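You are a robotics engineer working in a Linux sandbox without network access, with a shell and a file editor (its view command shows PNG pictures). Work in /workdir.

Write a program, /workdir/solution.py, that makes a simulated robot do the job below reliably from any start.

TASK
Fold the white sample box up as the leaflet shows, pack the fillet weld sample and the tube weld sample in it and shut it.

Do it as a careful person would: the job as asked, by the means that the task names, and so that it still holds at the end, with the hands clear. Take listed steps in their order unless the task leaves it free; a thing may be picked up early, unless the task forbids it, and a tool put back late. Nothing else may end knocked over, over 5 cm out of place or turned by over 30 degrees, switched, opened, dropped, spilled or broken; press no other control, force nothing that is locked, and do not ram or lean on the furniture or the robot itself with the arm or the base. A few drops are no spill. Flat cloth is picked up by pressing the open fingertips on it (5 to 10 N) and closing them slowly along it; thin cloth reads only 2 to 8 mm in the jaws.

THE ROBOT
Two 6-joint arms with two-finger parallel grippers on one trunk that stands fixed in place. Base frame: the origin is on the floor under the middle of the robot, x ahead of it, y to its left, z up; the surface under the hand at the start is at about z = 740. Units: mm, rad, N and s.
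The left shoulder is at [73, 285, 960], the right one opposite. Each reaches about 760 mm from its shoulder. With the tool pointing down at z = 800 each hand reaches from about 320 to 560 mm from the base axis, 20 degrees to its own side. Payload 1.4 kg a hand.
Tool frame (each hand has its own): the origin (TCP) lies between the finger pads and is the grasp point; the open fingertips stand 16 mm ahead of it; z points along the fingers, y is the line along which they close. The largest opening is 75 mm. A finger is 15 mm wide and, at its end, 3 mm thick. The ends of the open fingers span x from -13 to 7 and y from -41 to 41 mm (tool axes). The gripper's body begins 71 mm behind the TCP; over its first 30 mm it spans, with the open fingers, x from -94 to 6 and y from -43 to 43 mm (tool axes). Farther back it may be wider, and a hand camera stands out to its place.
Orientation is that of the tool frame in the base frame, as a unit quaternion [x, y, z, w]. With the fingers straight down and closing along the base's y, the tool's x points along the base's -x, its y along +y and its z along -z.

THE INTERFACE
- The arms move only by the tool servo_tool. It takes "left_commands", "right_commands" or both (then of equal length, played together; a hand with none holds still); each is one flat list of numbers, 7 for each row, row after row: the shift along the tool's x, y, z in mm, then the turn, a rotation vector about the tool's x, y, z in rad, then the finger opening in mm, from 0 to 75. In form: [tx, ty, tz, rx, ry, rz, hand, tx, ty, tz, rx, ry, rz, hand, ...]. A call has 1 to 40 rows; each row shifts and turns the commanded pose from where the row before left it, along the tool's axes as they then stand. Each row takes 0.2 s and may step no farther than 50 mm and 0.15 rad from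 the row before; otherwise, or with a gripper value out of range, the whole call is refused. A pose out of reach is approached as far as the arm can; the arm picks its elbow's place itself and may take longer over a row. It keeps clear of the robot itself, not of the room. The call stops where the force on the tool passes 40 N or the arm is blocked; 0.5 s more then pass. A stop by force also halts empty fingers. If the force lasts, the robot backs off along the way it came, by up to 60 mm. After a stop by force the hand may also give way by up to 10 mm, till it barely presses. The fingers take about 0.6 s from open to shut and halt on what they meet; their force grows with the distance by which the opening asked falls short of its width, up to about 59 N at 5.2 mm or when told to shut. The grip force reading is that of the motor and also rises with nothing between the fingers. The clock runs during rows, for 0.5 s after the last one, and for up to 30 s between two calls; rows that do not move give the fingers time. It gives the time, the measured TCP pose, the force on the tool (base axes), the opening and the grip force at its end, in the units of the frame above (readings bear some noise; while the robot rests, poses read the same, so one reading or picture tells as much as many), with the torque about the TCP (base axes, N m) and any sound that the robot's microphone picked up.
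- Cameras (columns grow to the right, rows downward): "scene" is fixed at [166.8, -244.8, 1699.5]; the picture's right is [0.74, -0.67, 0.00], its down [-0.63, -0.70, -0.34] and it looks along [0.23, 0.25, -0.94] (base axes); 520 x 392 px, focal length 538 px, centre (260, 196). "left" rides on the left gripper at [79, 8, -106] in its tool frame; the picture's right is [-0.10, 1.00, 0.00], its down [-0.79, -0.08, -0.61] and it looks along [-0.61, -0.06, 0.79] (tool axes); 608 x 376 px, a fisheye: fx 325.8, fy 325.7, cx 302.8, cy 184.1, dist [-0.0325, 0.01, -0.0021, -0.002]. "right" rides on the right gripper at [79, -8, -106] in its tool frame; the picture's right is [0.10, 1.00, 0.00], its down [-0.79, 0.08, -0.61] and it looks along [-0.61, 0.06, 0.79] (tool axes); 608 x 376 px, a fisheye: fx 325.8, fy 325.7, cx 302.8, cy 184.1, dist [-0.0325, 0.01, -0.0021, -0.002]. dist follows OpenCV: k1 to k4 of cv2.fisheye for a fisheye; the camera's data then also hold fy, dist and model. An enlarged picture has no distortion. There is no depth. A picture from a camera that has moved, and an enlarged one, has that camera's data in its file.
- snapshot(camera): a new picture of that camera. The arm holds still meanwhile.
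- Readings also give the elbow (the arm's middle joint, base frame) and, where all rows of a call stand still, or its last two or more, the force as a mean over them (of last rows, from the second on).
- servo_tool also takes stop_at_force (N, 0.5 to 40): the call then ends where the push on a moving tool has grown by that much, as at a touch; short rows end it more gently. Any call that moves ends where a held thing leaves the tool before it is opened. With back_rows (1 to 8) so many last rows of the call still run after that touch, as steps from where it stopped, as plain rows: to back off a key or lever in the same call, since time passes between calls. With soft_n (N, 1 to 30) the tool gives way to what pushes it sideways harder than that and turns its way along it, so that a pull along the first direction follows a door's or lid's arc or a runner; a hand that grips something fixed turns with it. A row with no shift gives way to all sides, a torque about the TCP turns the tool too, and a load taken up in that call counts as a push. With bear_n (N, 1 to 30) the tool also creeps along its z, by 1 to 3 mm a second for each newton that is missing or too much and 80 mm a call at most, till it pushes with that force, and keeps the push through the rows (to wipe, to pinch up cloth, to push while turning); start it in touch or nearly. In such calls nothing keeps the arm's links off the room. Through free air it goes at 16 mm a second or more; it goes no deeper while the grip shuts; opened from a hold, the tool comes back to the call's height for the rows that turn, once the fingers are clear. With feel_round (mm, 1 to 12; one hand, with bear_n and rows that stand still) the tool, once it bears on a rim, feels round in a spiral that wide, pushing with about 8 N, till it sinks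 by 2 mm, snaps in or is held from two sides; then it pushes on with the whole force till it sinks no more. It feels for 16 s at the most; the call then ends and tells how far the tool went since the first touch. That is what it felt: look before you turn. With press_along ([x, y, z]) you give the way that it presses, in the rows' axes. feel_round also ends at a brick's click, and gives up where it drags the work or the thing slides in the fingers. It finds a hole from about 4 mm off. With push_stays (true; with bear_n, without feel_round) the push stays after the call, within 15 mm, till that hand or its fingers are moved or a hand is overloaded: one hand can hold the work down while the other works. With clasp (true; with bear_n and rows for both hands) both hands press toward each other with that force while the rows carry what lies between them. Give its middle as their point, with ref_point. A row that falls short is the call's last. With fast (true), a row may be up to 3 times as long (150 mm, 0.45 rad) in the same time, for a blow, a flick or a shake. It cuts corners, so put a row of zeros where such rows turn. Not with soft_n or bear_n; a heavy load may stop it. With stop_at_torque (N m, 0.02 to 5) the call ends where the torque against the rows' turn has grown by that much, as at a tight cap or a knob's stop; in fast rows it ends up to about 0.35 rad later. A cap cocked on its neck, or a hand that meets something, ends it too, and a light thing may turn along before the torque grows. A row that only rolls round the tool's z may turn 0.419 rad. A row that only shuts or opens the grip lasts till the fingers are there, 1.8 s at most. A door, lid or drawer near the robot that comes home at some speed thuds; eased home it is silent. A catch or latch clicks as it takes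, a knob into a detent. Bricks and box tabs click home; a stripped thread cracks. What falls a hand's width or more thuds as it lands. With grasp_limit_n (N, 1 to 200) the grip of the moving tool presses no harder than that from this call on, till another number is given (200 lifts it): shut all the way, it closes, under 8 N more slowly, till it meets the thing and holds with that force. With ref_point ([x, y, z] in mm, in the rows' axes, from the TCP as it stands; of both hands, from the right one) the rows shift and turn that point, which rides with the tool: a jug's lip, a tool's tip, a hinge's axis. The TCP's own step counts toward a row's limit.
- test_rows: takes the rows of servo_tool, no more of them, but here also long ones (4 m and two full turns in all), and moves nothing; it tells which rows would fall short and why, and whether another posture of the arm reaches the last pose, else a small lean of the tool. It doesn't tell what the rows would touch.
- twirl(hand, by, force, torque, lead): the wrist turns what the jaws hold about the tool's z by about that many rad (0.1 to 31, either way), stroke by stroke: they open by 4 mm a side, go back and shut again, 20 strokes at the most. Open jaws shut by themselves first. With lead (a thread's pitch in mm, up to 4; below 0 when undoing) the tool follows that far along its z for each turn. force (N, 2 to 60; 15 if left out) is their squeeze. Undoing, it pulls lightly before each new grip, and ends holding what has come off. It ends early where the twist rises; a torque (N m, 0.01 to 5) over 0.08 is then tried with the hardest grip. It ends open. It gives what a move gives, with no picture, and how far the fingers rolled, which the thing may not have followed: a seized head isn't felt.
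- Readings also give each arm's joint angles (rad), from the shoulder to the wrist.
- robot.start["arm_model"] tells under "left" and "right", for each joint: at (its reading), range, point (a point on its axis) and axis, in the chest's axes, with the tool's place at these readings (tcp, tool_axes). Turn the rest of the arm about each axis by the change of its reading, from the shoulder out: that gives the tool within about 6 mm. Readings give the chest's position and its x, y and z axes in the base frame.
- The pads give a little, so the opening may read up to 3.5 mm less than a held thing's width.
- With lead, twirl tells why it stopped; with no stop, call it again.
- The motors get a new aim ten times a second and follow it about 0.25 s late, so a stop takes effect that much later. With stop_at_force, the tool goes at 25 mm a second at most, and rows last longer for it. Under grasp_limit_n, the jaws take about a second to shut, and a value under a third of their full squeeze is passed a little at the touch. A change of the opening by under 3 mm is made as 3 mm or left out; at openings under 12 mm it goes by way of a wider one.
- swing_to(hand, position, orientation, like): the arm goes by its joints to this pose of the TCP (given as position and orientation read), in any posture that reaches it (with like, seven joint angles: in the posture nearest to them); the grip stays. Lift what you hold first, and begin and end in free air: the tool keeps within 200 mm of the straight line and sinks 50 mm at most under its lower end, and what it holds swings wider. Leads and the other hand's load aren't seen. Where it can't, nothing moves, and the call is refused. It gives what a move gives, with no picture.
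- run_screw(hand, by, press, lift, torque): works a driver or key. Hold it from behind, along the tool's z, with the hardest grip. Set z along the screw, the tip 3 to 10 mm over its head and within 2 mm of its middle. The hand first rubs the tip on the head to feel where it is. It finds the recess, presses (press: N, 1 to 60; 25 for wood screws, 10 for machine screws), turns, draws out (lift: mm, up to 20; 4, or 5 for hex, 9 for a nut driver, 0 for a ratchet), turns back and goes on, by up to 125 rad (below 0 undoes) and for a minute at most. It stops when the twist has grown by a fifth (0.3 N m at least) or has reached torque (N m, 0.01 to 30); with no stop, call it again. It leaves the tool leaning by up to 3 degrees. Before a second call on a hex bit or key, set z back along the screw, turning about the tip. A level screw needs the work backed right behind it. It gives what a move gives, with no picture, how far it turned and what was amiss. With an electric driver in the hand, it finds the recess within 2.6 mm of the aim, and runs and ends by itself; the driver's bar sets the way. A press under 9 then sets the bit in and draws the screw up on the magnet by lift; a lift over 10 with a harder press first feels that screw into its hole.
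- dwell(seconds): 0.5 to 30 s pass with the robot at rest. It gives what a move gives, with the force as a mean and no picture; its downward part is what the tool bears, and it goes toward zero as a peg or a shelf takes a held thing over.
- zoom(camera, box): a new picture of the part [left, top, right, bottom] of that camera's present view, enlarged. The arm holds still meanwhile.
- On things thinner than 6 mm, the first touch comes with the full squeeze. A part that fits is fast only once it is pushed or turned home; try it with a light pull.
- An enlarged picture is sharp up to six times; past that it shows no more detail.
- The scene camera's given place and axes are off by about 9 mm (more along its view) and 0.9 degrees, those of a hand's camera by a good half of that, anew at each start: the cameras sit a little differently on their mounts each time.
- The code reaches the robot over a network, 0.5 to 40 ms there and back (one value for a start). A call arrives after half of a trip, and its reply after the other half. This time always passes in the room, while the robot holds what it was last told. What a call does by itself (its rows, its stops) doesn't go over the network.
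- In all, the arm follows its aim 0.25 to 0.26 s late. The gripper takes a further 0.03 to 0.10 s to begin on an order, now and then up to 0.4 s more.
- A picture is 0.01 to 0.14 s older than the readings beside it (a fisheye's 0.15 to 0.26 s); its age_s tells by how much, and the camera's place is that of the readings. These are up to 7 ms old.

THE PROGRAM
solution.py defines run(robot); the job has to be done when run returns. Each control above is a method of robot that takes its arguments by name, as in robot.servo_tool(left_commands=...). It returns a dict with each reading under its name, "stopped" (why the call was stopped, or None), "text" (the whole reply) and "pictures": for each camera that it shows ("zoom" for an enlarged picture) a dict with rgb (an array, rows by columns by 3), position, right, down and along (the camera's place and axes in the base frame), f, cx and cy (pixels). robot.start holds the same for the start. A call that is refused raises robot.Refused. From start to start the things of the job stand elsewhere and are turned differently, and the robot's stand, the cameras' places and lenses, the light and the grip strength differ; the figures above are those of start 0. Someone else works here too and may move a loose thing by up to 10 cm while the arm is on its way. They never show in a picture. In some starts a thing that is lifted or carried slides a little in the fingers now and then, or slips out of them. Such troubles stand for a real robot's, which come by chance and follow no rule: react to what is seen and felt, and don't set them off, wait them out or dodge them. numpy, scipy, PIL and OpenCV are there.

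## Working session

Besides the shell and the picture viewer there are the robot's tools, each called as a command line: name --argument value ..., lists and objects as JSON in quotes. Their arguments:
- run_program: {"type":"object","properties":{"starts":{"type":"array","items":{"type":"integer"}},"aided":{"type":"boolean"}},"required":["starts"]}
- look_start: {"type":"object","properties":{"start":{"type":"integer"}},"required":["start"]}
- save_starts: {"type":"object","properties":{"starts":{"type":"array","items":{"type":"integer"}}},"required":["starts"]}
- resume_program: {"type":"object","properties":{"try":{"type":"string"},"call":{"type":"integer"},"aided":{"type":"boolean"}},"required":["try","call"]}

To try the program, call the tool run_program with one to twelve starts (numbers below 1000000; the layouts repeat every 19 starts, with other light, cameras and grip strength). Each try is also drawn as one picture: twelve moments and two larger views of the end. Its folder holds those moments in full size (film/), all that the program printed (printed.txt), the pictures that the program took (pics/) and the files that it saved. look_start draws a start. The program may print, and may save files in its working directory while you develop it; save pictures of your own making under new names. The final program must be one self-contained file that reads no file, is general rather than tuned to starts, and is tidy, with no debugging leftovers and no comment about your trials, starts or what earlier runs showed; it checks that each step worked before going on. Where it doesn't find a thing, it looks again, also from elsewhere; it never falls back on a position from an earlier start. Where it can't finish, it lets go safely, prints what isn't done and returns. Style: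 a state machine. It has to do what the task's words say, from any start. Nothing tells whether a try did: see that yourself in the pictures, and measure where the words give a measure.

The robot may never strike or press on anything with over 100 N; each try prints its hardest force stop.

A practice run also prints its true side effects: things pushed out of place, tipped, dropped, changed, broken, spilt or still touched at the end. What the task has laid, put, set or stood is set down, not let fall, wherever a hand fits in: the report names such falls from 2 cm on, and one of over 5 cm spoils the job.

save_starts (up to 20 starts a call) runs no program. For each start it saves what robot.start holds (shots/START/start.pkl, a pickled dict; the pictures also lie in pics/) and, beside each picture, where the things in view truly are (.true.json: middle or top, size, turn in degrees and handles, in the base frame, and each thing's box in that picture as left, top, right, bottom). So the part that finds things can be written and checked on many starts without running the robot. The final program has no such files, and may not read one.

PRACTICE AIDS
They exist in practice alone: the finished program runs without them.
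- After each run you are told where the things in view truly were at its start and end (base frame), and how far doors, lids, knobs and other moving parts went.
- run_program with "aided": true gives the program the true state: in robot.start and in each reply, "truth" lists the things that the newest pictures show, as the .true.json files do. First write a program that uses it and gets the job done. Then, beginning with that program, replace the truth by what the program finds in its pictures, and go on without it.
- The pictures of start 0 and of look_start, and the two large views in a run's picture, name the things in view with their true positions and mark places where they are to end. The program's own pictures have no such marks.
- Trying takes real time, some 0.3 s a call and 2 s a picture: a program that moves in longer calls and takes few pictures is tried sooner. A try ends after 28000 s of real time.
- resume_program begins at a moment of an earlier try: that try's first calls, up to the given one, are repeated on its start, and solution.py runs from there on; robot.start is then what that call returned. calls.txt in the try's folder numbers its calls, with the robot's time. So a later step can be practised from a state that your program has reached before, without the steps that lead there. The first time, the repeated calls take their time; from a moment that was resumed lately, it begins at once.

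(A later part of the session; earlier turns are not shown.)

run_program --starts '[32,33,34,24,28,29,30,21]' --aided true

```text
start 32: the program ran to its end; ended at 1174 s after 636 calls; force stops 0; side effects: none; picture: runs/101_start32/film.png
truly, at the start (base frame, mm): white sample box middle [450.0, 164.0, 741.0], turned -28.0 degrees; fillet weld sample middle [539.0, -214.0, 749.0], turned 129.0 degrees; white sample box inside top [451.0, 166.0, 743.0], turned -28.0 degrees; tube weld sample middle [302.0, -114.0, 751.0], turned 162.0 degrees; white sample box left front ear middle [306.0, 120.0, 741.0], turned to -0.0 degrees (shut 90.0, open 0.0); white sample box left side middle [357.0, 214.0, 741.0], turned to -0.0 degrees (shut 90.0, open 0.0); white sample box front wall middle [397.0, 67.0, 741.0], turned to -0.0 degrees (shut 90.0, open 0.0); white sample box wall top middle [382.0, 38.0, 741.0], turned to -0.0 degrees (shut 90.0, open 0.0); white sample box inner wall middle [367.0, 10.0, 741.0], turned to -0.0 degrees (shut 90.0, open 0.0); white sample box left back ear middle [409.0, 309.0, 741.0], turned to 0.0 degrees (shut 90.0, open 0.0); white sample box back wall middle [503.0, 261.0, 741.0], turned to -0.0 degrees (shut 90.0, open 0.0); white sample box right front ear middle [492.0, 19.0, 741.0], turned to -0.0 degrees (shut 90.0, open 0.0); white sample box right side middle [543.0, 114.0, 741.0], turned to -0.0 degrees (shut 90.0, open 0.0); white sample box left lid wing middle [472.0, 402.0, 741.0], turned to 0.0 degrees (shut 90.0, open 0.0); white sample box right back ear middle [594.0, 208.0, 741.0], turned to 0.0 degrees (shut 90.0, open 0.0); white sample box lid middle [553.0, 354.0, 741.0], turned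 to 0.0 degrees (shut 90.0, open 0.0)
truly, at the end (base frame, mm): white sample box wall top middle [372.0, -162.0, 800.0], turned to 82.4 degrees (shut 90.0, open 0.0); white sample box front wall middle [372.0, -166.0, 771.0], turned to 89.6 degrees (shut 90.0, open 0.0); white sample box inner wall middle [372.0, -159.0, 772.0], turned to 96.8 degrees (shut 90.0, open 0.0); white sample box left side middle [294.0, -84.0, 771.0], turned to 89.7 degrees (shut 90.0, open 0.0); white sample box left lid wing middle [299.0, -80.0, 774.0], turned to 89.6 degrees (shut 90.0, open 0.0); white sample box lid middle [371.0, -77.0, 796.0], turned to 94.3 degrees (shut 90.0, open 0.0); white sample box right side middle [448.0, -83.0, 771.0], turned to 89.6 degrees (shut 90.0, open 0.0); white sample box back wall middle [371.0, -1.0, 771.0], turned to 87.9 degrees (shut 90.0, open 0.0); large ball finial middle [446.0, 670.0, 766.0], turned -90.0 degrees; small ball finial middle [516.0, 670.0, 760.0], turned -90.0 degrees
truly, parts that move: white sample box left front ear turns from 90 (shut) to 0 (open) degrees: -0 at the start, -49.4 to 172 on the way, 89.6 at the end; white sample box left side turns from 90 (shut) to 0 (open) degrees: -0 at the start, -0 to 152.3 on the way, 89.7 at the end; white sample box front wall turns from 90 (shut) to 0 (open) degrees: -0 at the start, -0 to 90.5 on the way, 89.6 at the end; white sample box wall top turns from 90 (shut) to 0 (open) degrees: -0 at the start, -0.3 to 98.2 on the way, 82.4 at the end; white sample box inner wall turns from 90 (shut) to 0 (open) degrees: -0 at the start, -0 to 114.8 on the way, 96.8 at the end; white sample box left back ear turns from 90 (shut) to 0 (open) degrees: 0 at the start, -40.1 to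 172 on the way, 89.5 at the end; white sample box back wall turns from 90 (shut) to 0 (open) degrees: -0 at the start, -1.3 to 90.5 on the way, 87.9 at the end; white sample box right front ear turns from 90 (shut) to 0 (open) degrees: -0 at the start, -74.8 to 172 on the way, 89.6 at the end

start 33: the program ran to its end; ended at 1393 s after 755 calls; force stops 0; side effects: none; picture: runs/101_start33/film.png
truly, at the start (base frame, mm): white sample box middle [320.0, 123.0, 741.0], turned 47.0 degrees; fillet weld sample middle [470.0, -144.0, 749.0], turned 115.0 degrees; white sample box inside top [319.0, 124.0, 743.0], turned 47.0 degrees; tube weld sample middle [522.0, -62.0, 751.0], turned 93.0 degrees; white sample box back wall middle [239.0, 198.0, 741.0], turned to -0.0 degrees (shut 90.0, open 0.0); white sample box right back ear middle [313.0, 273.0, 741.0], turned to 0.0 degrees (shut 90.0, open 0.0); white sample box right side middle [392.0, 200.0, 741.0], turned to -0.0 degrees (shut 90.0, open 0.0); white sample box left back ear middle [170.0, 119.0, 741.0], turned to 0.0 degrees (shut 90.0, open 0.0); white sample box left side middle [249.0, 45.0, 741.0], turned to -0.0 degrees (shut 90.0, open 0.0); white sample box lid middle [162.0, 270.0, 741.0], turned to 0.0 degrees (shut 90.0, open 0.0); white sample box front wall middle [402.0, 48.0, 741.0], turned to -0.0 degrees (shut 90.0, open 0.0); white sample box right lid wing middle [223.0, 342.0, 741.0], turned to 0.0 degrees (shut 90.0, open 0.0); white sample box right front ear middle [471.0, 127.0, 741.0], turned to -0.0 degrees (shut 90.0, open 0.0); white sample box left lid wing middle [95.0, 203.0, 741.0], turned to 0.0 degrees (shut 90.0, open 0.0); white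 sample box wall top middle [425.0, 26.0, 741.0], turned to -0.0 degrees (shut 90.0, open 0.0); white sample box left front ear middle [328.0, -28.0, 741.0], turned to -0.0 degrees (shut 90.0, open 0.0)
truly, at the end (base frame, mm): leaflet middle [454.0, 464.0, 873.0], turned -56.0 degrees; white sample box wall top middle [479.0, -160.0, 800.0], turned to 82.2 degrees (shut 90.0, open 0.0); white sample box left side middle [383.0, -107.0, 771.0], turned to 89.6 degrees (shut 90.0, open 0.0); white sample box left lid wing middle [386.0, -102.0, 775.0], turned to 90.2 degrees (shut 90.0, open 0.0); white sample box front wall middle [480.0, -163.0, 771.0], turned to 89.6 degrees (shut 90.0, open 0.0); white sample box inner wall middle [478.0, -156.0, 772.0], turned to 97.0 degrees (shut 90.0, open 0.0); white sample box lid flap middle [477.0, -152.0, 771.0], turned to 86.9 degrees (shut 90.0, open 0.0); white sample box lid middle [454.0, -78.0, 798.0], turned to 93.0 degrees (shut 90.0, open 0.0); white sample box back wall middle [432.0, -6.0, 771.0], turned to 88.4 degrees (shut 90.0, open 0.0); white sample box right side middle [529.0, -62.0, 771.0], turned to 89.7 degrees (shut 90.0, open 0.0); small ball finial middle [-3.0, 591.0, 760.0], turned -45.0 degrees; large ball finial middle [-52.0, 542.0, 766.0], turned -45.0 degrees
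truly, parts that move: white sample box back wall turns from 90 (shut) to 0 (open) degrees: -0 at the start, -1.2 to 90.7 on the way, 88.4 at the end; white sample box right back ear turns from 90 (shut) to 0 (open) degrees: 0 at the start, -76.3 to 172 on the way, 93.9 at the end; white sample box right side turns from 90 (shut) to 0 (open) degrees: -0 at the start, -0 to 160.6 on the way, 89.7 at the end; white sample box left back ear turns from 90 (shut) to 0 (open) degrees: 0 at the start, -41.3 to 172 on the way, 93.8 at the end; white sample box left side turns from 90 (shut) to 0 (open) degrees: -0 at the start, -0 to 150.1 on the way, 89.6 at the end; white sample box lid turns from 90 (shut) to 0 (open) degrees: 0 at the start, -0.7 to 93 on the way, 93 at the end; white sample box front wall turns from 90 (shut) to 0 (open) degrees: -0 at the start, -2.4 to 90.5 on the way, 89.6 at the end; white sample box right lid wing turns from 90 (shut) to 0 (open) degrees: 0 at the start, 0 to 172 on the way, 89.9 at the end

start 34: the program ran to its end; ended at 1102 s after 612 calls; force stops 0; side effects: none; picture: runs/101_start34/film.png
truly, at the start (base frame, mm): white sample box middle [432.0, 170.0, 741.0], turned -17.0 degrees; fillet weld sample middle [362.0, -130.0, 749.0], turned -110.0 degrees; white sample box inside top [432.0, 172.0, 743.0], turned -17.0 degrees; tube weld sample middle [561.0, -171.0, 751.0], turned 179.0 degrees; white sample box inner wall middle [381.0, 3.0, 741.0], turned to -0.0 degrees (shut 90.0, open 0.0); white sample box wall top middle [390.0, 33.0, 741.0], turned to -0.0 degrees (shut 90.0, open 0.0); white sample box left lid wing middle [406.0, 408.0, 741.0], turned to 0.0 degrees (shut 90.0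, open 0.0); white sample box front wall middle [400.0, 64.0, 741.0], turned to -0.0 degrees (shut 90.0, open 0.0); white sample box right front ear middle [502.0, 37.0, 741.0], turned to -0.0 degrees (shut 90.0, open 0.0); white sample box left back ear middle [362.0, 304.0, 741.0], turned to 0.0 degrees (shut 90.0, open 0.0); large ball finial middle [396.0, 670.0, 766.0], turned -90.0 degrees; white sample box left front ear middle [300.0, 98.0, 741.0], turned to -0.0 degrees (shut 90.0, open 0.0); white sample box lid middle [495.0, 377.0, 741.0], turned to 0.0 degrees (shut 90.0, open 0.0); white sample box lid flap middle [524.0, 473.0, 741.0], turned to 0.0 degrees (shut 90.0, open 0.0); small ball finial middle [466.0, 670.0, 760.0], turned -90.0 degrees; large ball finial middle [396.0, 740.0, 766.0], turned -90.0 degrees
truly, at the end (base frame, mm): white sample box middle [378.0, -155.0, 741.0], turned -6.0 degrees; white sample box wall top middle [370.0, -233.0, 800.0], turned to 82.5 degrees (shut 90.0, open 0.0); white sample box left front ear middle [323.0, -228.0, 771.0], turned to 89.6 degrees (shut 90.0, open 0.0); white sample box front wall middle [370.0, -236.0, 771.0], turned to 89.6 degrees (shut 90.0, open 0.0); white sample box inner wall middle [370.0, -229.0, 772.0], turned to 96.7 degrees (shut 90.0, open 0.0); white sample box lid flap middle [371.0, -225.0, 771.0], turned to 86.3 degrees (shut 90.0, open 0.0); white sample box lid middle [379.0, -148.0, 797.0], turned to 93.6 degrees (shut 90.0, open 0.0); white sample box left lid wing middle [307.0, -143.0, 775.0], turned to 89.1 degrees (shut 90.0, open 0.0); white sample box left side middle [302.0, -147.0, 771.0], turned to 89.7 degrees (shut 90.0, open 0.0); white sample box right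 lid wing middle [450.0, -158.0, 775.0], turned to 90.4 degrees (shut 90.0, open 0.0); white sample box right side middle [454.0, -163.0, 771.0], turned to 90.8 degrees (shut 90.0, open 0.0); white sample box back wall middle [387.0, -73.0, 771.0], turned to 88.0 degrees (shut 90.0, open 0.0); large ball finial middle [396.0, 670.0, 766.0], turned -90.0 degrees; small ball finial middle [466.0, 670.0, 760.0], turned -90.0 degrees
truly, parts that move: white sample box inner wall turns from 90 (shut) to 0 (open) degrees: -0 at the start, -0 to 111 on the way, 96.7 at the end; white sample box wall top turns from 90 (shut) to 0 (open) degrees: -0 at the start, -0.1 to 98.1 on the way, 82.5 at the end; white sample box left lid wing turns from 90 (shut) to 0 (open) degrees: 0 at the start, 0 to 172 on the way, 89.1 at the end; white sample box front wall turns from 90 (shut) to 0 (open) degrees: -0 at the start, -0.2 to 90.5 on the way, 89.6 at the end; white sample box right front ear turns from 90 (shut) to 0 (open) degrees: -0 at the start, -74.1 to 172 on the way, 89.6 at the end; white sample box left back ear turns from 90 (shut) to 0 (open) degrees: 0 at the start, -34 to 172 on the way, 90.4 at the end; white sample box left front ear turns from 90 (shut) to 0 (open) degrees: -0 at the start, -43.3 to 172 on the way, 89.6 at the end; white sample box lid turns from 90 (shut) to 0 (open) degrees: 0 at the start, -0.1 to 93.6 on the way, 93.6 at the end

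start 24: the program ran to its end; ended at 1160 s after 645 calls; force stops 0; side effects: none; picture: runs/101_start24/film.png
truly, at the start (base frame, mm): white sample box middle [469.0, 127.0, 741.0], turned 9.0 degrees; fillet weld sample middle [575.0, -111.0, 749.0], turned 61.0 degrees; white sample box inside top [469.0, 129.0, 743.0], turned 9.0 degrees; tube weld sample middle [413.0, -221.0, 751.0], turned 122.0 degrees; white sample box left back ear middle [348.0, 216.0, 741.0], turned to 0.0 degrees (shut 90.0, open 0.0); white sample box left side middle [365.0, 110.0, 741.0], turned to -0.0 degrees (shut 90.0, open 0.0); white sample box back wall middle [451.0, 237.0, 741.0], turned to -0.0 degrees (shut 90.0, open 0.0); white sample box left lid wing middle [340.0, 329.0, 741.0], turned to 0.0 degrees (shut 90.0, open 0.0); white sample box left front ear middle [383.0, 4.0, 741.0], turned to -0.0 degrees (shut 90.0, open 0.0); white sample box inner wall middle [498.0, -45.0, 741.0], turned to -0.0 degrees (shut 90.0, open 0.0); white sample box lid middle [434.0, 341.0, 741.0], turned to 0.0 degrees (shut 90.0, open 0.0); white sample box wall top middle [493.0, -14.0, 741.0], turned to -0.0 degrees (shut 90.0, open 0.0); white sample box front wall middle [487.0, 18.0, 741.0], turned to -0.0 degrees (shut 90.0, open 0.0); white sample box right back ear middle [556.0, 251.0, 741.0], turned to 0.0 degrees (shut 90.0, open 0.0); white sample box right side middle [574.0, 145.0, 741.0], turned to -0.0 degrees (shut 90.0, open 0.0); white sample box right lid wing middle [527.0, 360.0, 741.0], turned to 0.0 degrees (shut 90.0, open 0.0)
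truly, at the end (base frame, mm): white sample box wall top middle [413.0, -231.0, 800.0], turned to 83.7 degrees (shut 90.0, open 0.0); white sample box front wall middle [413.0, -234.0, 771.0], turned to 89.6 degrees (shut 90.0, open 0.0); white sample box inner wall middle [413.0, -227.0, 772.0], turned to 95.5 degrees (shut 90.0, open 0.0); white sample box lid flap middle [413.0, -223.0, 771.0], turned to 86.4 degrees (shut 90.0, open 0.0); white sample box left side middle [334.0, -155.0, 771.0], turned to 89.6 degrees (shut 90.0, open 0.0); white sample box left lid wing middle [338.0, -150.0, 775.0], turned to 89.1 degrees (shut 90.0, open 0.0); white sample box lid middle [410.0, -145.0, 798.0], turned to 93.5 degrees (shut 90.0, open 0.0); white sample box right lid wing middle [482.0, -146.0, 775.0], turned to 90.0 degrees (shut 90.0, open 0.0); white sample box right side middle [487.0, -150.0, 771.0], turned to 89.6 degrees (shut 90.0, open 0.0); white sample box left back ear middle [361.0, -76.0, 771.0], turned to 89.9 degrees (shut 90.0, open 0.0); white sample box back wall middle [408.0, -70.0, 771.0], turned to 87.9 degrees (shut 90.0, open 0.0); large ball finial middle [446.0, 620.0, 766.0], turned -90.0 degrees; small ball finial middle [516.0, 620.0, 760.0], turned -90.0 degrees; large ball finial middle [446.0, 690.0, 766.0], turned -90.0 degrees
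truly, parts that move: white sample box left back ear turns from 90 (shut) to 0 (open) degrees: 0 at the start, -34.1 to 172 on the way, 89.9 at the end; white sample box left side turns from 90 (shut) to 0 (open) degrees: -0 at the start, -0 to 150.6 on the way, 89.6 at the end; white sample box back wall turns from 90 (shut) to 0 (open) degrees: -0 at the start, -0.7 to 90.5 on the way, 87.9 at the end; white sample box left lid wing turns from 90 (shut) to 0 (open) degrees: 0 at the start, 0 to 172 on the way, 89.1 at the end; white sample box left front ear turns from 90 (shut) to 0 (open) degrees: -0 at the start, -43.1 to 172 on the way, 89.6 at the end; white sample box inner wall turns from 90 (shut) to 0 (open) degrees: -0 at the start, -0 to 106.6 on the way, 95.5 at the end; white sample box lid turns from 90 (shut) to 0 (open) degrees: 0 at the start, -0.2 to 93.5 on the way, 93.5 at the end; white sample box wall top turns from 90 (shut) to 0 (open) degrees: -0 at the start, -0.2 to 98 on the way, 83.7 at the end

start 28: the program ran to its end; ended at 1229 s after 676 calls; force stops 0; side effects: none; picture: runs/101_start28/film.png
truly, at the start (base frame, mm): white sample box middle [389.0, 110.0, 741.0], turned -13.0 degrees; fillet weld sample middle [457.0, -309.0, 749.0], turned 82.0 degrees; white sample box inside top [389.0, 112.0, 743.0], turned -13.0 degrees; tube weld sample middle [314.0, -231.0, 751.0], turned -67.0 degrees; large ball finial middle [396.0, 570.0, 766.0], turned -90.0 degrees; white sample box lid flap middle [462.0, 419.0, 741.0], turned to 0.0 degrees (shut 90.0, open 0.0); white sample box left lid wing middle [348.0, 346.0, 741.0], turned to 0.0 degrees (shut 90.0, open 0.0); small ball finial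 middle [466.0, 570.0, 760.0], turned -90.0 degrees; large ball finial middle [396.0, 640.0, 766.0], turned -90.0 degrees; white sample box lid middle [439.0, 321.0, 741.0], turned to 0.0 degrees (shut 90.0, open 0.0); white sample box inner wall middle [348.0, -60.0, 741.0], turned to -0.0 degrees (shut 90.0, open 0.0); small ball finial middle [466.0, 640.0, 760.0], turned -90.0 degrees; white sample box wall top middle [356.0, -29.0, 741.0], turned to -0.0 degrees (shut 90.0, open 0.0); small ball finial middle [531.0, 605.0, 760.0], turned -90.0 degrees; white sample box right lid wing middle [531.0, 302.0, 741.0], turned to 0.0 degrees (shut 90.0, open 0.0); white sample box left back ear middle [311.0, 239.0, 741.0], turned to 0.0 degrees (shut 90.0, open 0.0)
truly, at the end (base frame, mm): white sample box middle [326.0, -178.0, 741.0], turned -15.0 degrees; white sample box wall top middle [305.0, -253.0, 800.0], turned to 81.9 degrees (shut 90.0, open 0.0); white sample box lid flap middle [307.0, -245.0, 777.0], turned to 88.2 degrees (shut 90.0, open 0.0); white sample box front wall middle [304.0, -257.0, 771.0], turned to 89.6 degrees (shut 90.0, open 0.0); white sample box inner wall middle [306.0, -250.0, 772.0], turned to 97.3 degrees (shut 90.0, open 0.0); white sample box lid middle [328.0, -171.0, 800.0], turned to 91.6 degrees (shut 90.0, open 0.0); white sample box right side middle [400.0, -198.0, 771.0], turned to 89.4 degrees (shut 90.0, open 0.0); white sample box left lid wing middle [258.0, -155.0, 778.0], turned to 90.6 degrees (shut 90.0, open 0.0); white sample box left side middle [252.0, -157.0, 771.0], turned to 89.4 degrees (shut 90.0, open 0.0); white sample box back wall middle [348.0, -98.0, 771.0], turned to 87.8 degrees (shut 90.0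, open 0.0); white sample box left back ear middle [301.0, -90.0, 771.0], turned to 89.6 degrees (shut 90.0, open 0.0); large ball finial middle [396.0, 570.0, 766.0], turned -90.0 degrees; small ball finial middle [466.0, 570.0, 760.0], turned -90.0 degrees; large ball finial middle [396.0, 640.0, 766.0], turned -90.0 degrees; small ball finial middle [466.0, 640.0, 760.0], turned -90.0 degrees; small ball finial middle [531.0, 605.0, 760.0], turned -90.0 degrees
truly, parts that move: white sample box lid flap turns from 90 (shut) to 0 (open) degrees: 0 at the start, 0 to 145.7 on the way, 88.2 at the end; white sample box left lid wing turns from 90 (shut) to 0 (open) degrees: 0 at the start, 0 to 172 on the way, 90.6 at the end; white sample box lid turns from 90 (shut) to 0 (open) degrees: 0 at the start, -0.6 to 91.8 on the way, 91.6 at the end; white sample box inner wall turns from 90 (shut) to 0 (open) degrees: -0 at the start, -0 to 112.8 on the way, 97.3 at the end; white sample box wall top turns from 90 (shut) to 0 (open) degrees: -0 at the start, -0 to 90.8 on the way, 81.9 at the end; white sample box right lid wing turns from 90 (shut) to 0 (open) degrees: 0 at the start, 0 to 172 on the way, 90.5 at the end; white sample box left back ear turns from 90 (shut) to 0 (open) degrees: 0 at the start, -31.9 to 172 on the way, 89.6 at the end; white sample box back wall turns from 90 (shut) to 0 (open) degrees: -0 at the start, -0.9 to 90.4 on the way, 87.8 at the end

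start 29: the program ran to its end; ended at 1193 s after 671 calls; force stops 0; side effects: none; picture: runs/101_start29/film.png
truly, at the start (base frame, mm): white sample box middle [456.0, 177.0, 741.0], turned 26.0 degrees; fillet weld sample middle [399.0, -90.0, 749.0], turned 151.0 degrees; white sample box inside top [455.0, 178.0, 743.0], turned 26.0 degrees; tube weld sample middle [439.0, -203.0, 751.0], turned -163.0 degrees; white sample box left side middle [361.0, 130.0, 741.0], turned to -0.0 degrees (shut 90.0, open 0.0); white sample box left back ear middle [314.0, 227.0, 741.0], turned to 0.0 degrees (shut 90.0, open 0.0); white sample box back wall middle [407.0, 276.0, 741.0], turned to -0.0 degrees (shut 90.0, open 0.0); white sample box left front ear middle [408.0, 34.0, 741.0], turned to -0.0 degrees (shut 90.0, open 0.0); white sample box front wall middle [504.0, 77.0, 741.0], turned to -0.0 degrees (shut 90.0, open 0.0); white sample box left lid wing middle [274.0, 332.0, 741.0], turned to 0.0 degrees (shut 90.0, open 0.0); white sample box right side middle [551.0, 223.0, 741.0], turned to -0.0 degrees (shut 90.0, open 0.0); white sample box lid middle [360.0, 371.0, 741.0], turned to 0.0 degrees (shut 90.0, open 0.0); white sample box right back ear middle [503.0, 320.0, 741.0], turned to 0.0 degrees (shut 90.0, open 0.0); white sample box wall top middle [519.0, 48.0, 741.0], turned to -0.0 degrees (shut 90.0, open 0.0); white sample box inner wall middle [533.0, 19.0, 741.0], turned to -0.0 degrees (shut 90.0, open 0.0); white sample box right front ear middle [598.0, 126.0, 741.0], turned to -0.0 degrees (shut 90.0, open 0.0)
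truly, at the end (base frame, mm): white sample box middle [379.0, -157.0, 741.0], turned 1.0 degrees; white sample box wall top middle [381.0, -236.0, 800.0], turned to 83.6 degrees (shut 90.0, open 0.0); white sample box lid flap middle [381.0, -227.0, 777.0], turned to 88.3 degrees (shut 90.0, open 0.0); white sample box front wall middle [381.0, -239.0, 771.0], turned to 89.5 degrees (shut 90.0, open 0.0); white sample box inner wall middle [381.0, -232.0, 772.0], turned to 95.7 degrees (shut 90.0, open 0.0); white sample box left lid wing middle [307.0, -155.0, 778.0], turned to 89.9 degrees (shut 90.0, open 0.0); white sample box left side middle [303.0, -159.0, 771.0], turned to 90.2 degrees (shut 90.0, open 0.0); white sample box lid middle [379.0, -150.0, 800.0], turned to 91.4 degrees (shut 90.0, open 0.0); white sample box right side middle [456.0, -155.0, 771.0], turned to 89.2 degrees (shut 90.0, open 0.0); white sample box left back ear middle [331.0, -80.0, 770.0], turned to 89.9 degrees (shut 90.0, open 0.0); white sample box back wall middle [377.0, -74.0, 771.0], turned to 87.8 degrees (shut 90.0, open 0.0); small ball finial middle [466.0, 670.0, 760.0], turned -90.0 degrees
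truly, parts that move: white sample box left side turns from 90 (shut) to 0 (open) degrees: -0 at the start, -0 to 160.7 on the way, 90.2 at the end; white sample box left back ear turns from 90 (shut) to 0 (open) degrees: 0 at the start, -72.8 to 172 on the way, 89.9 at the end; white sample box back wall turns from 90 (shut) to 0 (open) degrees: -0 at the start, -0.7 to 90.4 on the way, 87.8 at the end; white sample box left front ear turns from 90 (shut) to 0 (open) degrees: -0 at the start, -76.8 to 172 on the way, 89.6 at the end; white sample box front wall turns from 90 (shut) to 0 (open) degrees: -0 at the start, -0.9 to 90.5 on the way, 89.5 at the end; white sample box left lid wing turns from 90 (shut) to 0 (open) degrees: 0 at the start, 0 to 172 on the way, 89.9 at the end; white sample box right side turns from 90 (shut) to 0 (open) degrees: -0 at the start, -0 to 151 on the way, 89.2 at the end; white sample box lid turns from 90 (shut) to 0 (open) degrees: 0 at the start, -0.3 to 91.4 on the way, 91.4 at the end

start 30: the program ran to its end; ended at 1361 s after 718 calls; force stops 0; side effects: none; picture: runs/101_start30/film.png
truly, at the start (base frame, mm): white sample box middle [522.0, 235.0, 741.0], turned 25.0 degrees; fillet weld sample middle [391.0, -262.0, 749.0], turned -161.0 degrees; white sample box inside top [521.0, 237.0, 743.0], turned 25.0 degrees; tube weld sample middle [490.0, -171.0, 751.0], turned -103.0 degrees; white sample box left lid wing middle [343.0, 394.0, 741.0], turned to 0.0 degrees (shut 90.0, open 0.0); white sample box lid flap middle [387.0, 522.0, 741.0], turned to 0.0 degrees (shut 90.0, open 0.0); white sample box lid middle [430.0, 431.0, 741.0], turned to 0.0 degrees (shut 90.0,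 open 0.0); white sample box left back ear middle [381.0, 288.0, 741.0], turned to 0.0 degrees (shut 90.0, open 0.0); large ball finial middle [446.0, 620.0, 766.0], turned -90.0 degrees; white sample box left front ear middle [472.0, 93.0, 741.0], turned to -0.0 degrees (shut 90.0, open 0.0); white sample box back wall middle [475.0, 336.0, 741.0], turned to -0.0 degrees (shut 90.0, open 0.0); white sample box right lid wing middle [514.0, 474.0, 741.0], turned to 0.0 degrees (shut 90.0, open 0.0); large ball finial middle [446.0, 690.0, 766.0], turned -90.0 degrees; small ball finial middle [516.0, 620.0, 760.0], turned -90.0 degrees; white sample box left side middle [426.0, 191.0, 741.0], turned to -0.0 degrees (shut 90.0, open 0.0); white sample box inner wall middle [596.0, 77.0, 741.0], turned to -0.0 degrees (shut 90.0, open 0.0)
truly, at the end (base frame, mm): white sample box wall top middle [350.0, -246.0, 800.0], turned to 90.3 degrees (shut 90.0, open 0.0); white sample box front wall middle [349.0, -249.0, 771.0], turned to 89.5 degrees (shut 90.0, open 0.0); white sample box inner wall middle [350.0, -242.0, 771.0], turned to 89.0 degrees (shut 90.0, open 0.0); white sample box lid flap middle [351.0, -237.0, 769.0], turned to 85.3 degrees (shut 90.0, open 0.0); white sample box lid middle [360.0, -161.0, 796.0], turned to 94.5 degrees (shut 90.0, open 0.0); white sample box left side middle [284.0, -159.0, 771.0], turned to 91.3 degrees (shut 90.0, open 0.0); white sample box left lid wing middle [288.0, -155.0, 774.0], turned to 89.5 degrees (shut 90.0, open 0.0); white sample box right side middle [435.0, -177.0, 771.0], turned to 91.3 degrees (shut 90.0, open 0.0); white sample box back wall middle [369.0, -86.0, 771.0], turned to 88.0 degrees (shut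 90.0, open 0.0); large ball finial middle [446.0, 620.0, 766.0], turned -90.0 degrees; small ball finial middle [516.0, 620.0, 760.0], turned -90.0 degrees; large ball finial middle [446.0, 690.0, 766.0], turned -90.0 degrees
truly, parts that move: white sample box left lid wing turns from 90 (shut) to 0 (open) degrees: 0 at the start, 0 to 172 on the way, 89.5 at the end; white sample box lid flap turns from 90 (shut) to 0 (open) degrees: 0 at the start, 0 to 142.5 on the way, 85.3 at the end; white sample box lid turns from 90 (shut) to 0 (open) degrees: 0 at the start, -0.6 to 94.5 on the way, 94.5 at the end; white sample box left back ear turns from 90 (shut) to 0 (open) degrees: 0 at the start, -36.4 to 172 on the way, 89.7 at the end; white sample box left front ear turns from 90 (shut) to 0 (open) degrees: -0 at the start, -45.1 to 172 on the way, 89.6 at the end; white sample box back wall turns from 90 (shut) to 0 (open) degrees: -0 at the start, -1.1 to 90.4 on the way, 88 at the end; white sample box right lid wing turns from 90 (shut) to 0 (open) degrees: 0 at the start, 0 to 172 on the way, 90.5 at the end; white sample box left side turns from 90 (shut) to 0 (open) degrees: -0 at the start, -0 to 151.1 on the way, 91.3 at the end

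start 21: the program ran to its end; ended at 1180 s after 676 calls; force stops 0; side effects: none; picture: runs/101_start21/film.png
truly, at the start (base frame, mm): white sample box middle [417.0, 39.0, 741.0], turned 0.0 degrees; fillet weld sample middle [645.0, -259.0, 749.0], turned -50.0 degrees; white sample box inside top [417.0, 41.0, 743.0], turned 0.0 degrees; tube weld sample middle [253.0, -176.0, 751.0], turned 91.0 degrees; large ball finial middle [396.0, 520.0, 766.0], turned -90.0 degrees; white sample box lid flap middle [418.0, 356.0, 741.0], turned to 0.0 degrees (shut 90.0, open 0.0); white sample box inner wall middle [416.0, -136.0, 741.0], turned to -0.0 degrees (shut 90.0, open 0.0); white sample box left lid wing middle [323.0, 259.0, 741.0], turned to 0.0 degrees (shut 90.0, open 0.0); large ball finial middle [396.0, 590.0, 766.0], turned -90.0 degrees; white sample box wall top middle [416.0, -104.0, 741.0], turned to -0.0 degrees (shut 90.0, open 0.0); white sample box left front ear middle [311.0, -68.0, 741.0], turned to -0.0 degrees (shut 90.0, open 0.0); small ball finial middle [466.0, 520.0, 760.0], turned -90.0 degrees; white sample box lid middle [418.0, 256.0, 741.0], turned to 0.0 degrees (shut 90.0, open 0.0); white sample box front wall middle [416.0, -71.0, 741.0], turned to -0.0 degrees (shut 90.0, open 0.0); small ball finial middle [466.0, 590.0, 760.0], turned -90.0 degrees; small ball finial middle [531.0, 555.0, 760.0], turned -90.0 degrees
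truly, at the end (base frame, mm): white sample box wall top middle [399.0, -179.0, 800.0], turned to 84.4 degrees (shut 90.0, open 0.0); white sample box front wall middle [399.0, -182.0, 771.0], turned to 89.5 degrees (shut 90.0, open 0.0); white sample box inner wall middle [399.0, -175.0, 771.0], turned to 94.9 degrees (shut 90.0, open 0.0); large ball finial middle [396.0, 520.0, 766.0], turned -90.0 degrees; white sample box left side middle [321.0, -102.0, 771.0], turned to 90.5 degrees (shut 90.0, open 0.0); white sample box left lid wing middle [326.0, -97.0, 774.0], turned to 91.4 degrees (shut 90.0, open 0.0); white sample box lid middle [397.0, -94.0, 796.0], turned to 94.5 degrees (shut 90.0, open 0.0); small ball finial middle [466.0, 520.0, 760.0], turned -90.0 degrees; large ball finial middle [396.0, 590.0, 766.0], turned -90.0 degrees; white sample box right side middle [473.0, -99.0, 771.0], turned to 91.2 degrees (shut 90.0, open 0.0); small ball finial middle [466.0, 590.0, 760.0], turned -90.0 degrees; white sample box back wall middle [396.0, -18.0, 771.0], turned to 88.0 degrees (shut 90.0, open 0.0); small ball finial middle [531.0, 555.0, 760.0], turned -90.0 degrees
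truly, parts that move: white sample box lid flap turns from 90 (shut) to 0 (open) degrees: 0 at the start, 0 to 141.3 on the way, 85.4 at the end; white sample box inner wall turns from 90 (shut) to 0 (open) degrees: -0 at the start, -0 to 110.6 on the way, 94.9 at the end; white sample box left lid wing turns from 90 (shut) to 0 (open) degrees: 0 at the start, 0 to 172 on the way, 91.4 at the end; white sample box wall top turns from 90 (shut) to 0 (open) degrees: -0 at the start, -0.2 to 98.3 on the way, 84.4 at the end; white sample box left front ear turns from 90 (shut) to 0 (open) degrees: -0 at the start, -73.4 to 172 on the way, 89.6 at the end; white sample box lid turns from 90 (shut) to 0 (open) degrees: 0 at the start, -0.7 to 94.5 on the way, 94.5 at the end; white sample box front wall turns from 90 (shut) to 0 (open) degrees: -0 at the start, -2.1 to 90.5 on the way, 89.5 at the end; white sample box left back ear turns from 90 (shut) to 0 (open) degrees: 0 at the start, -73.3 to 172 on the way, 89.9 at the end
```

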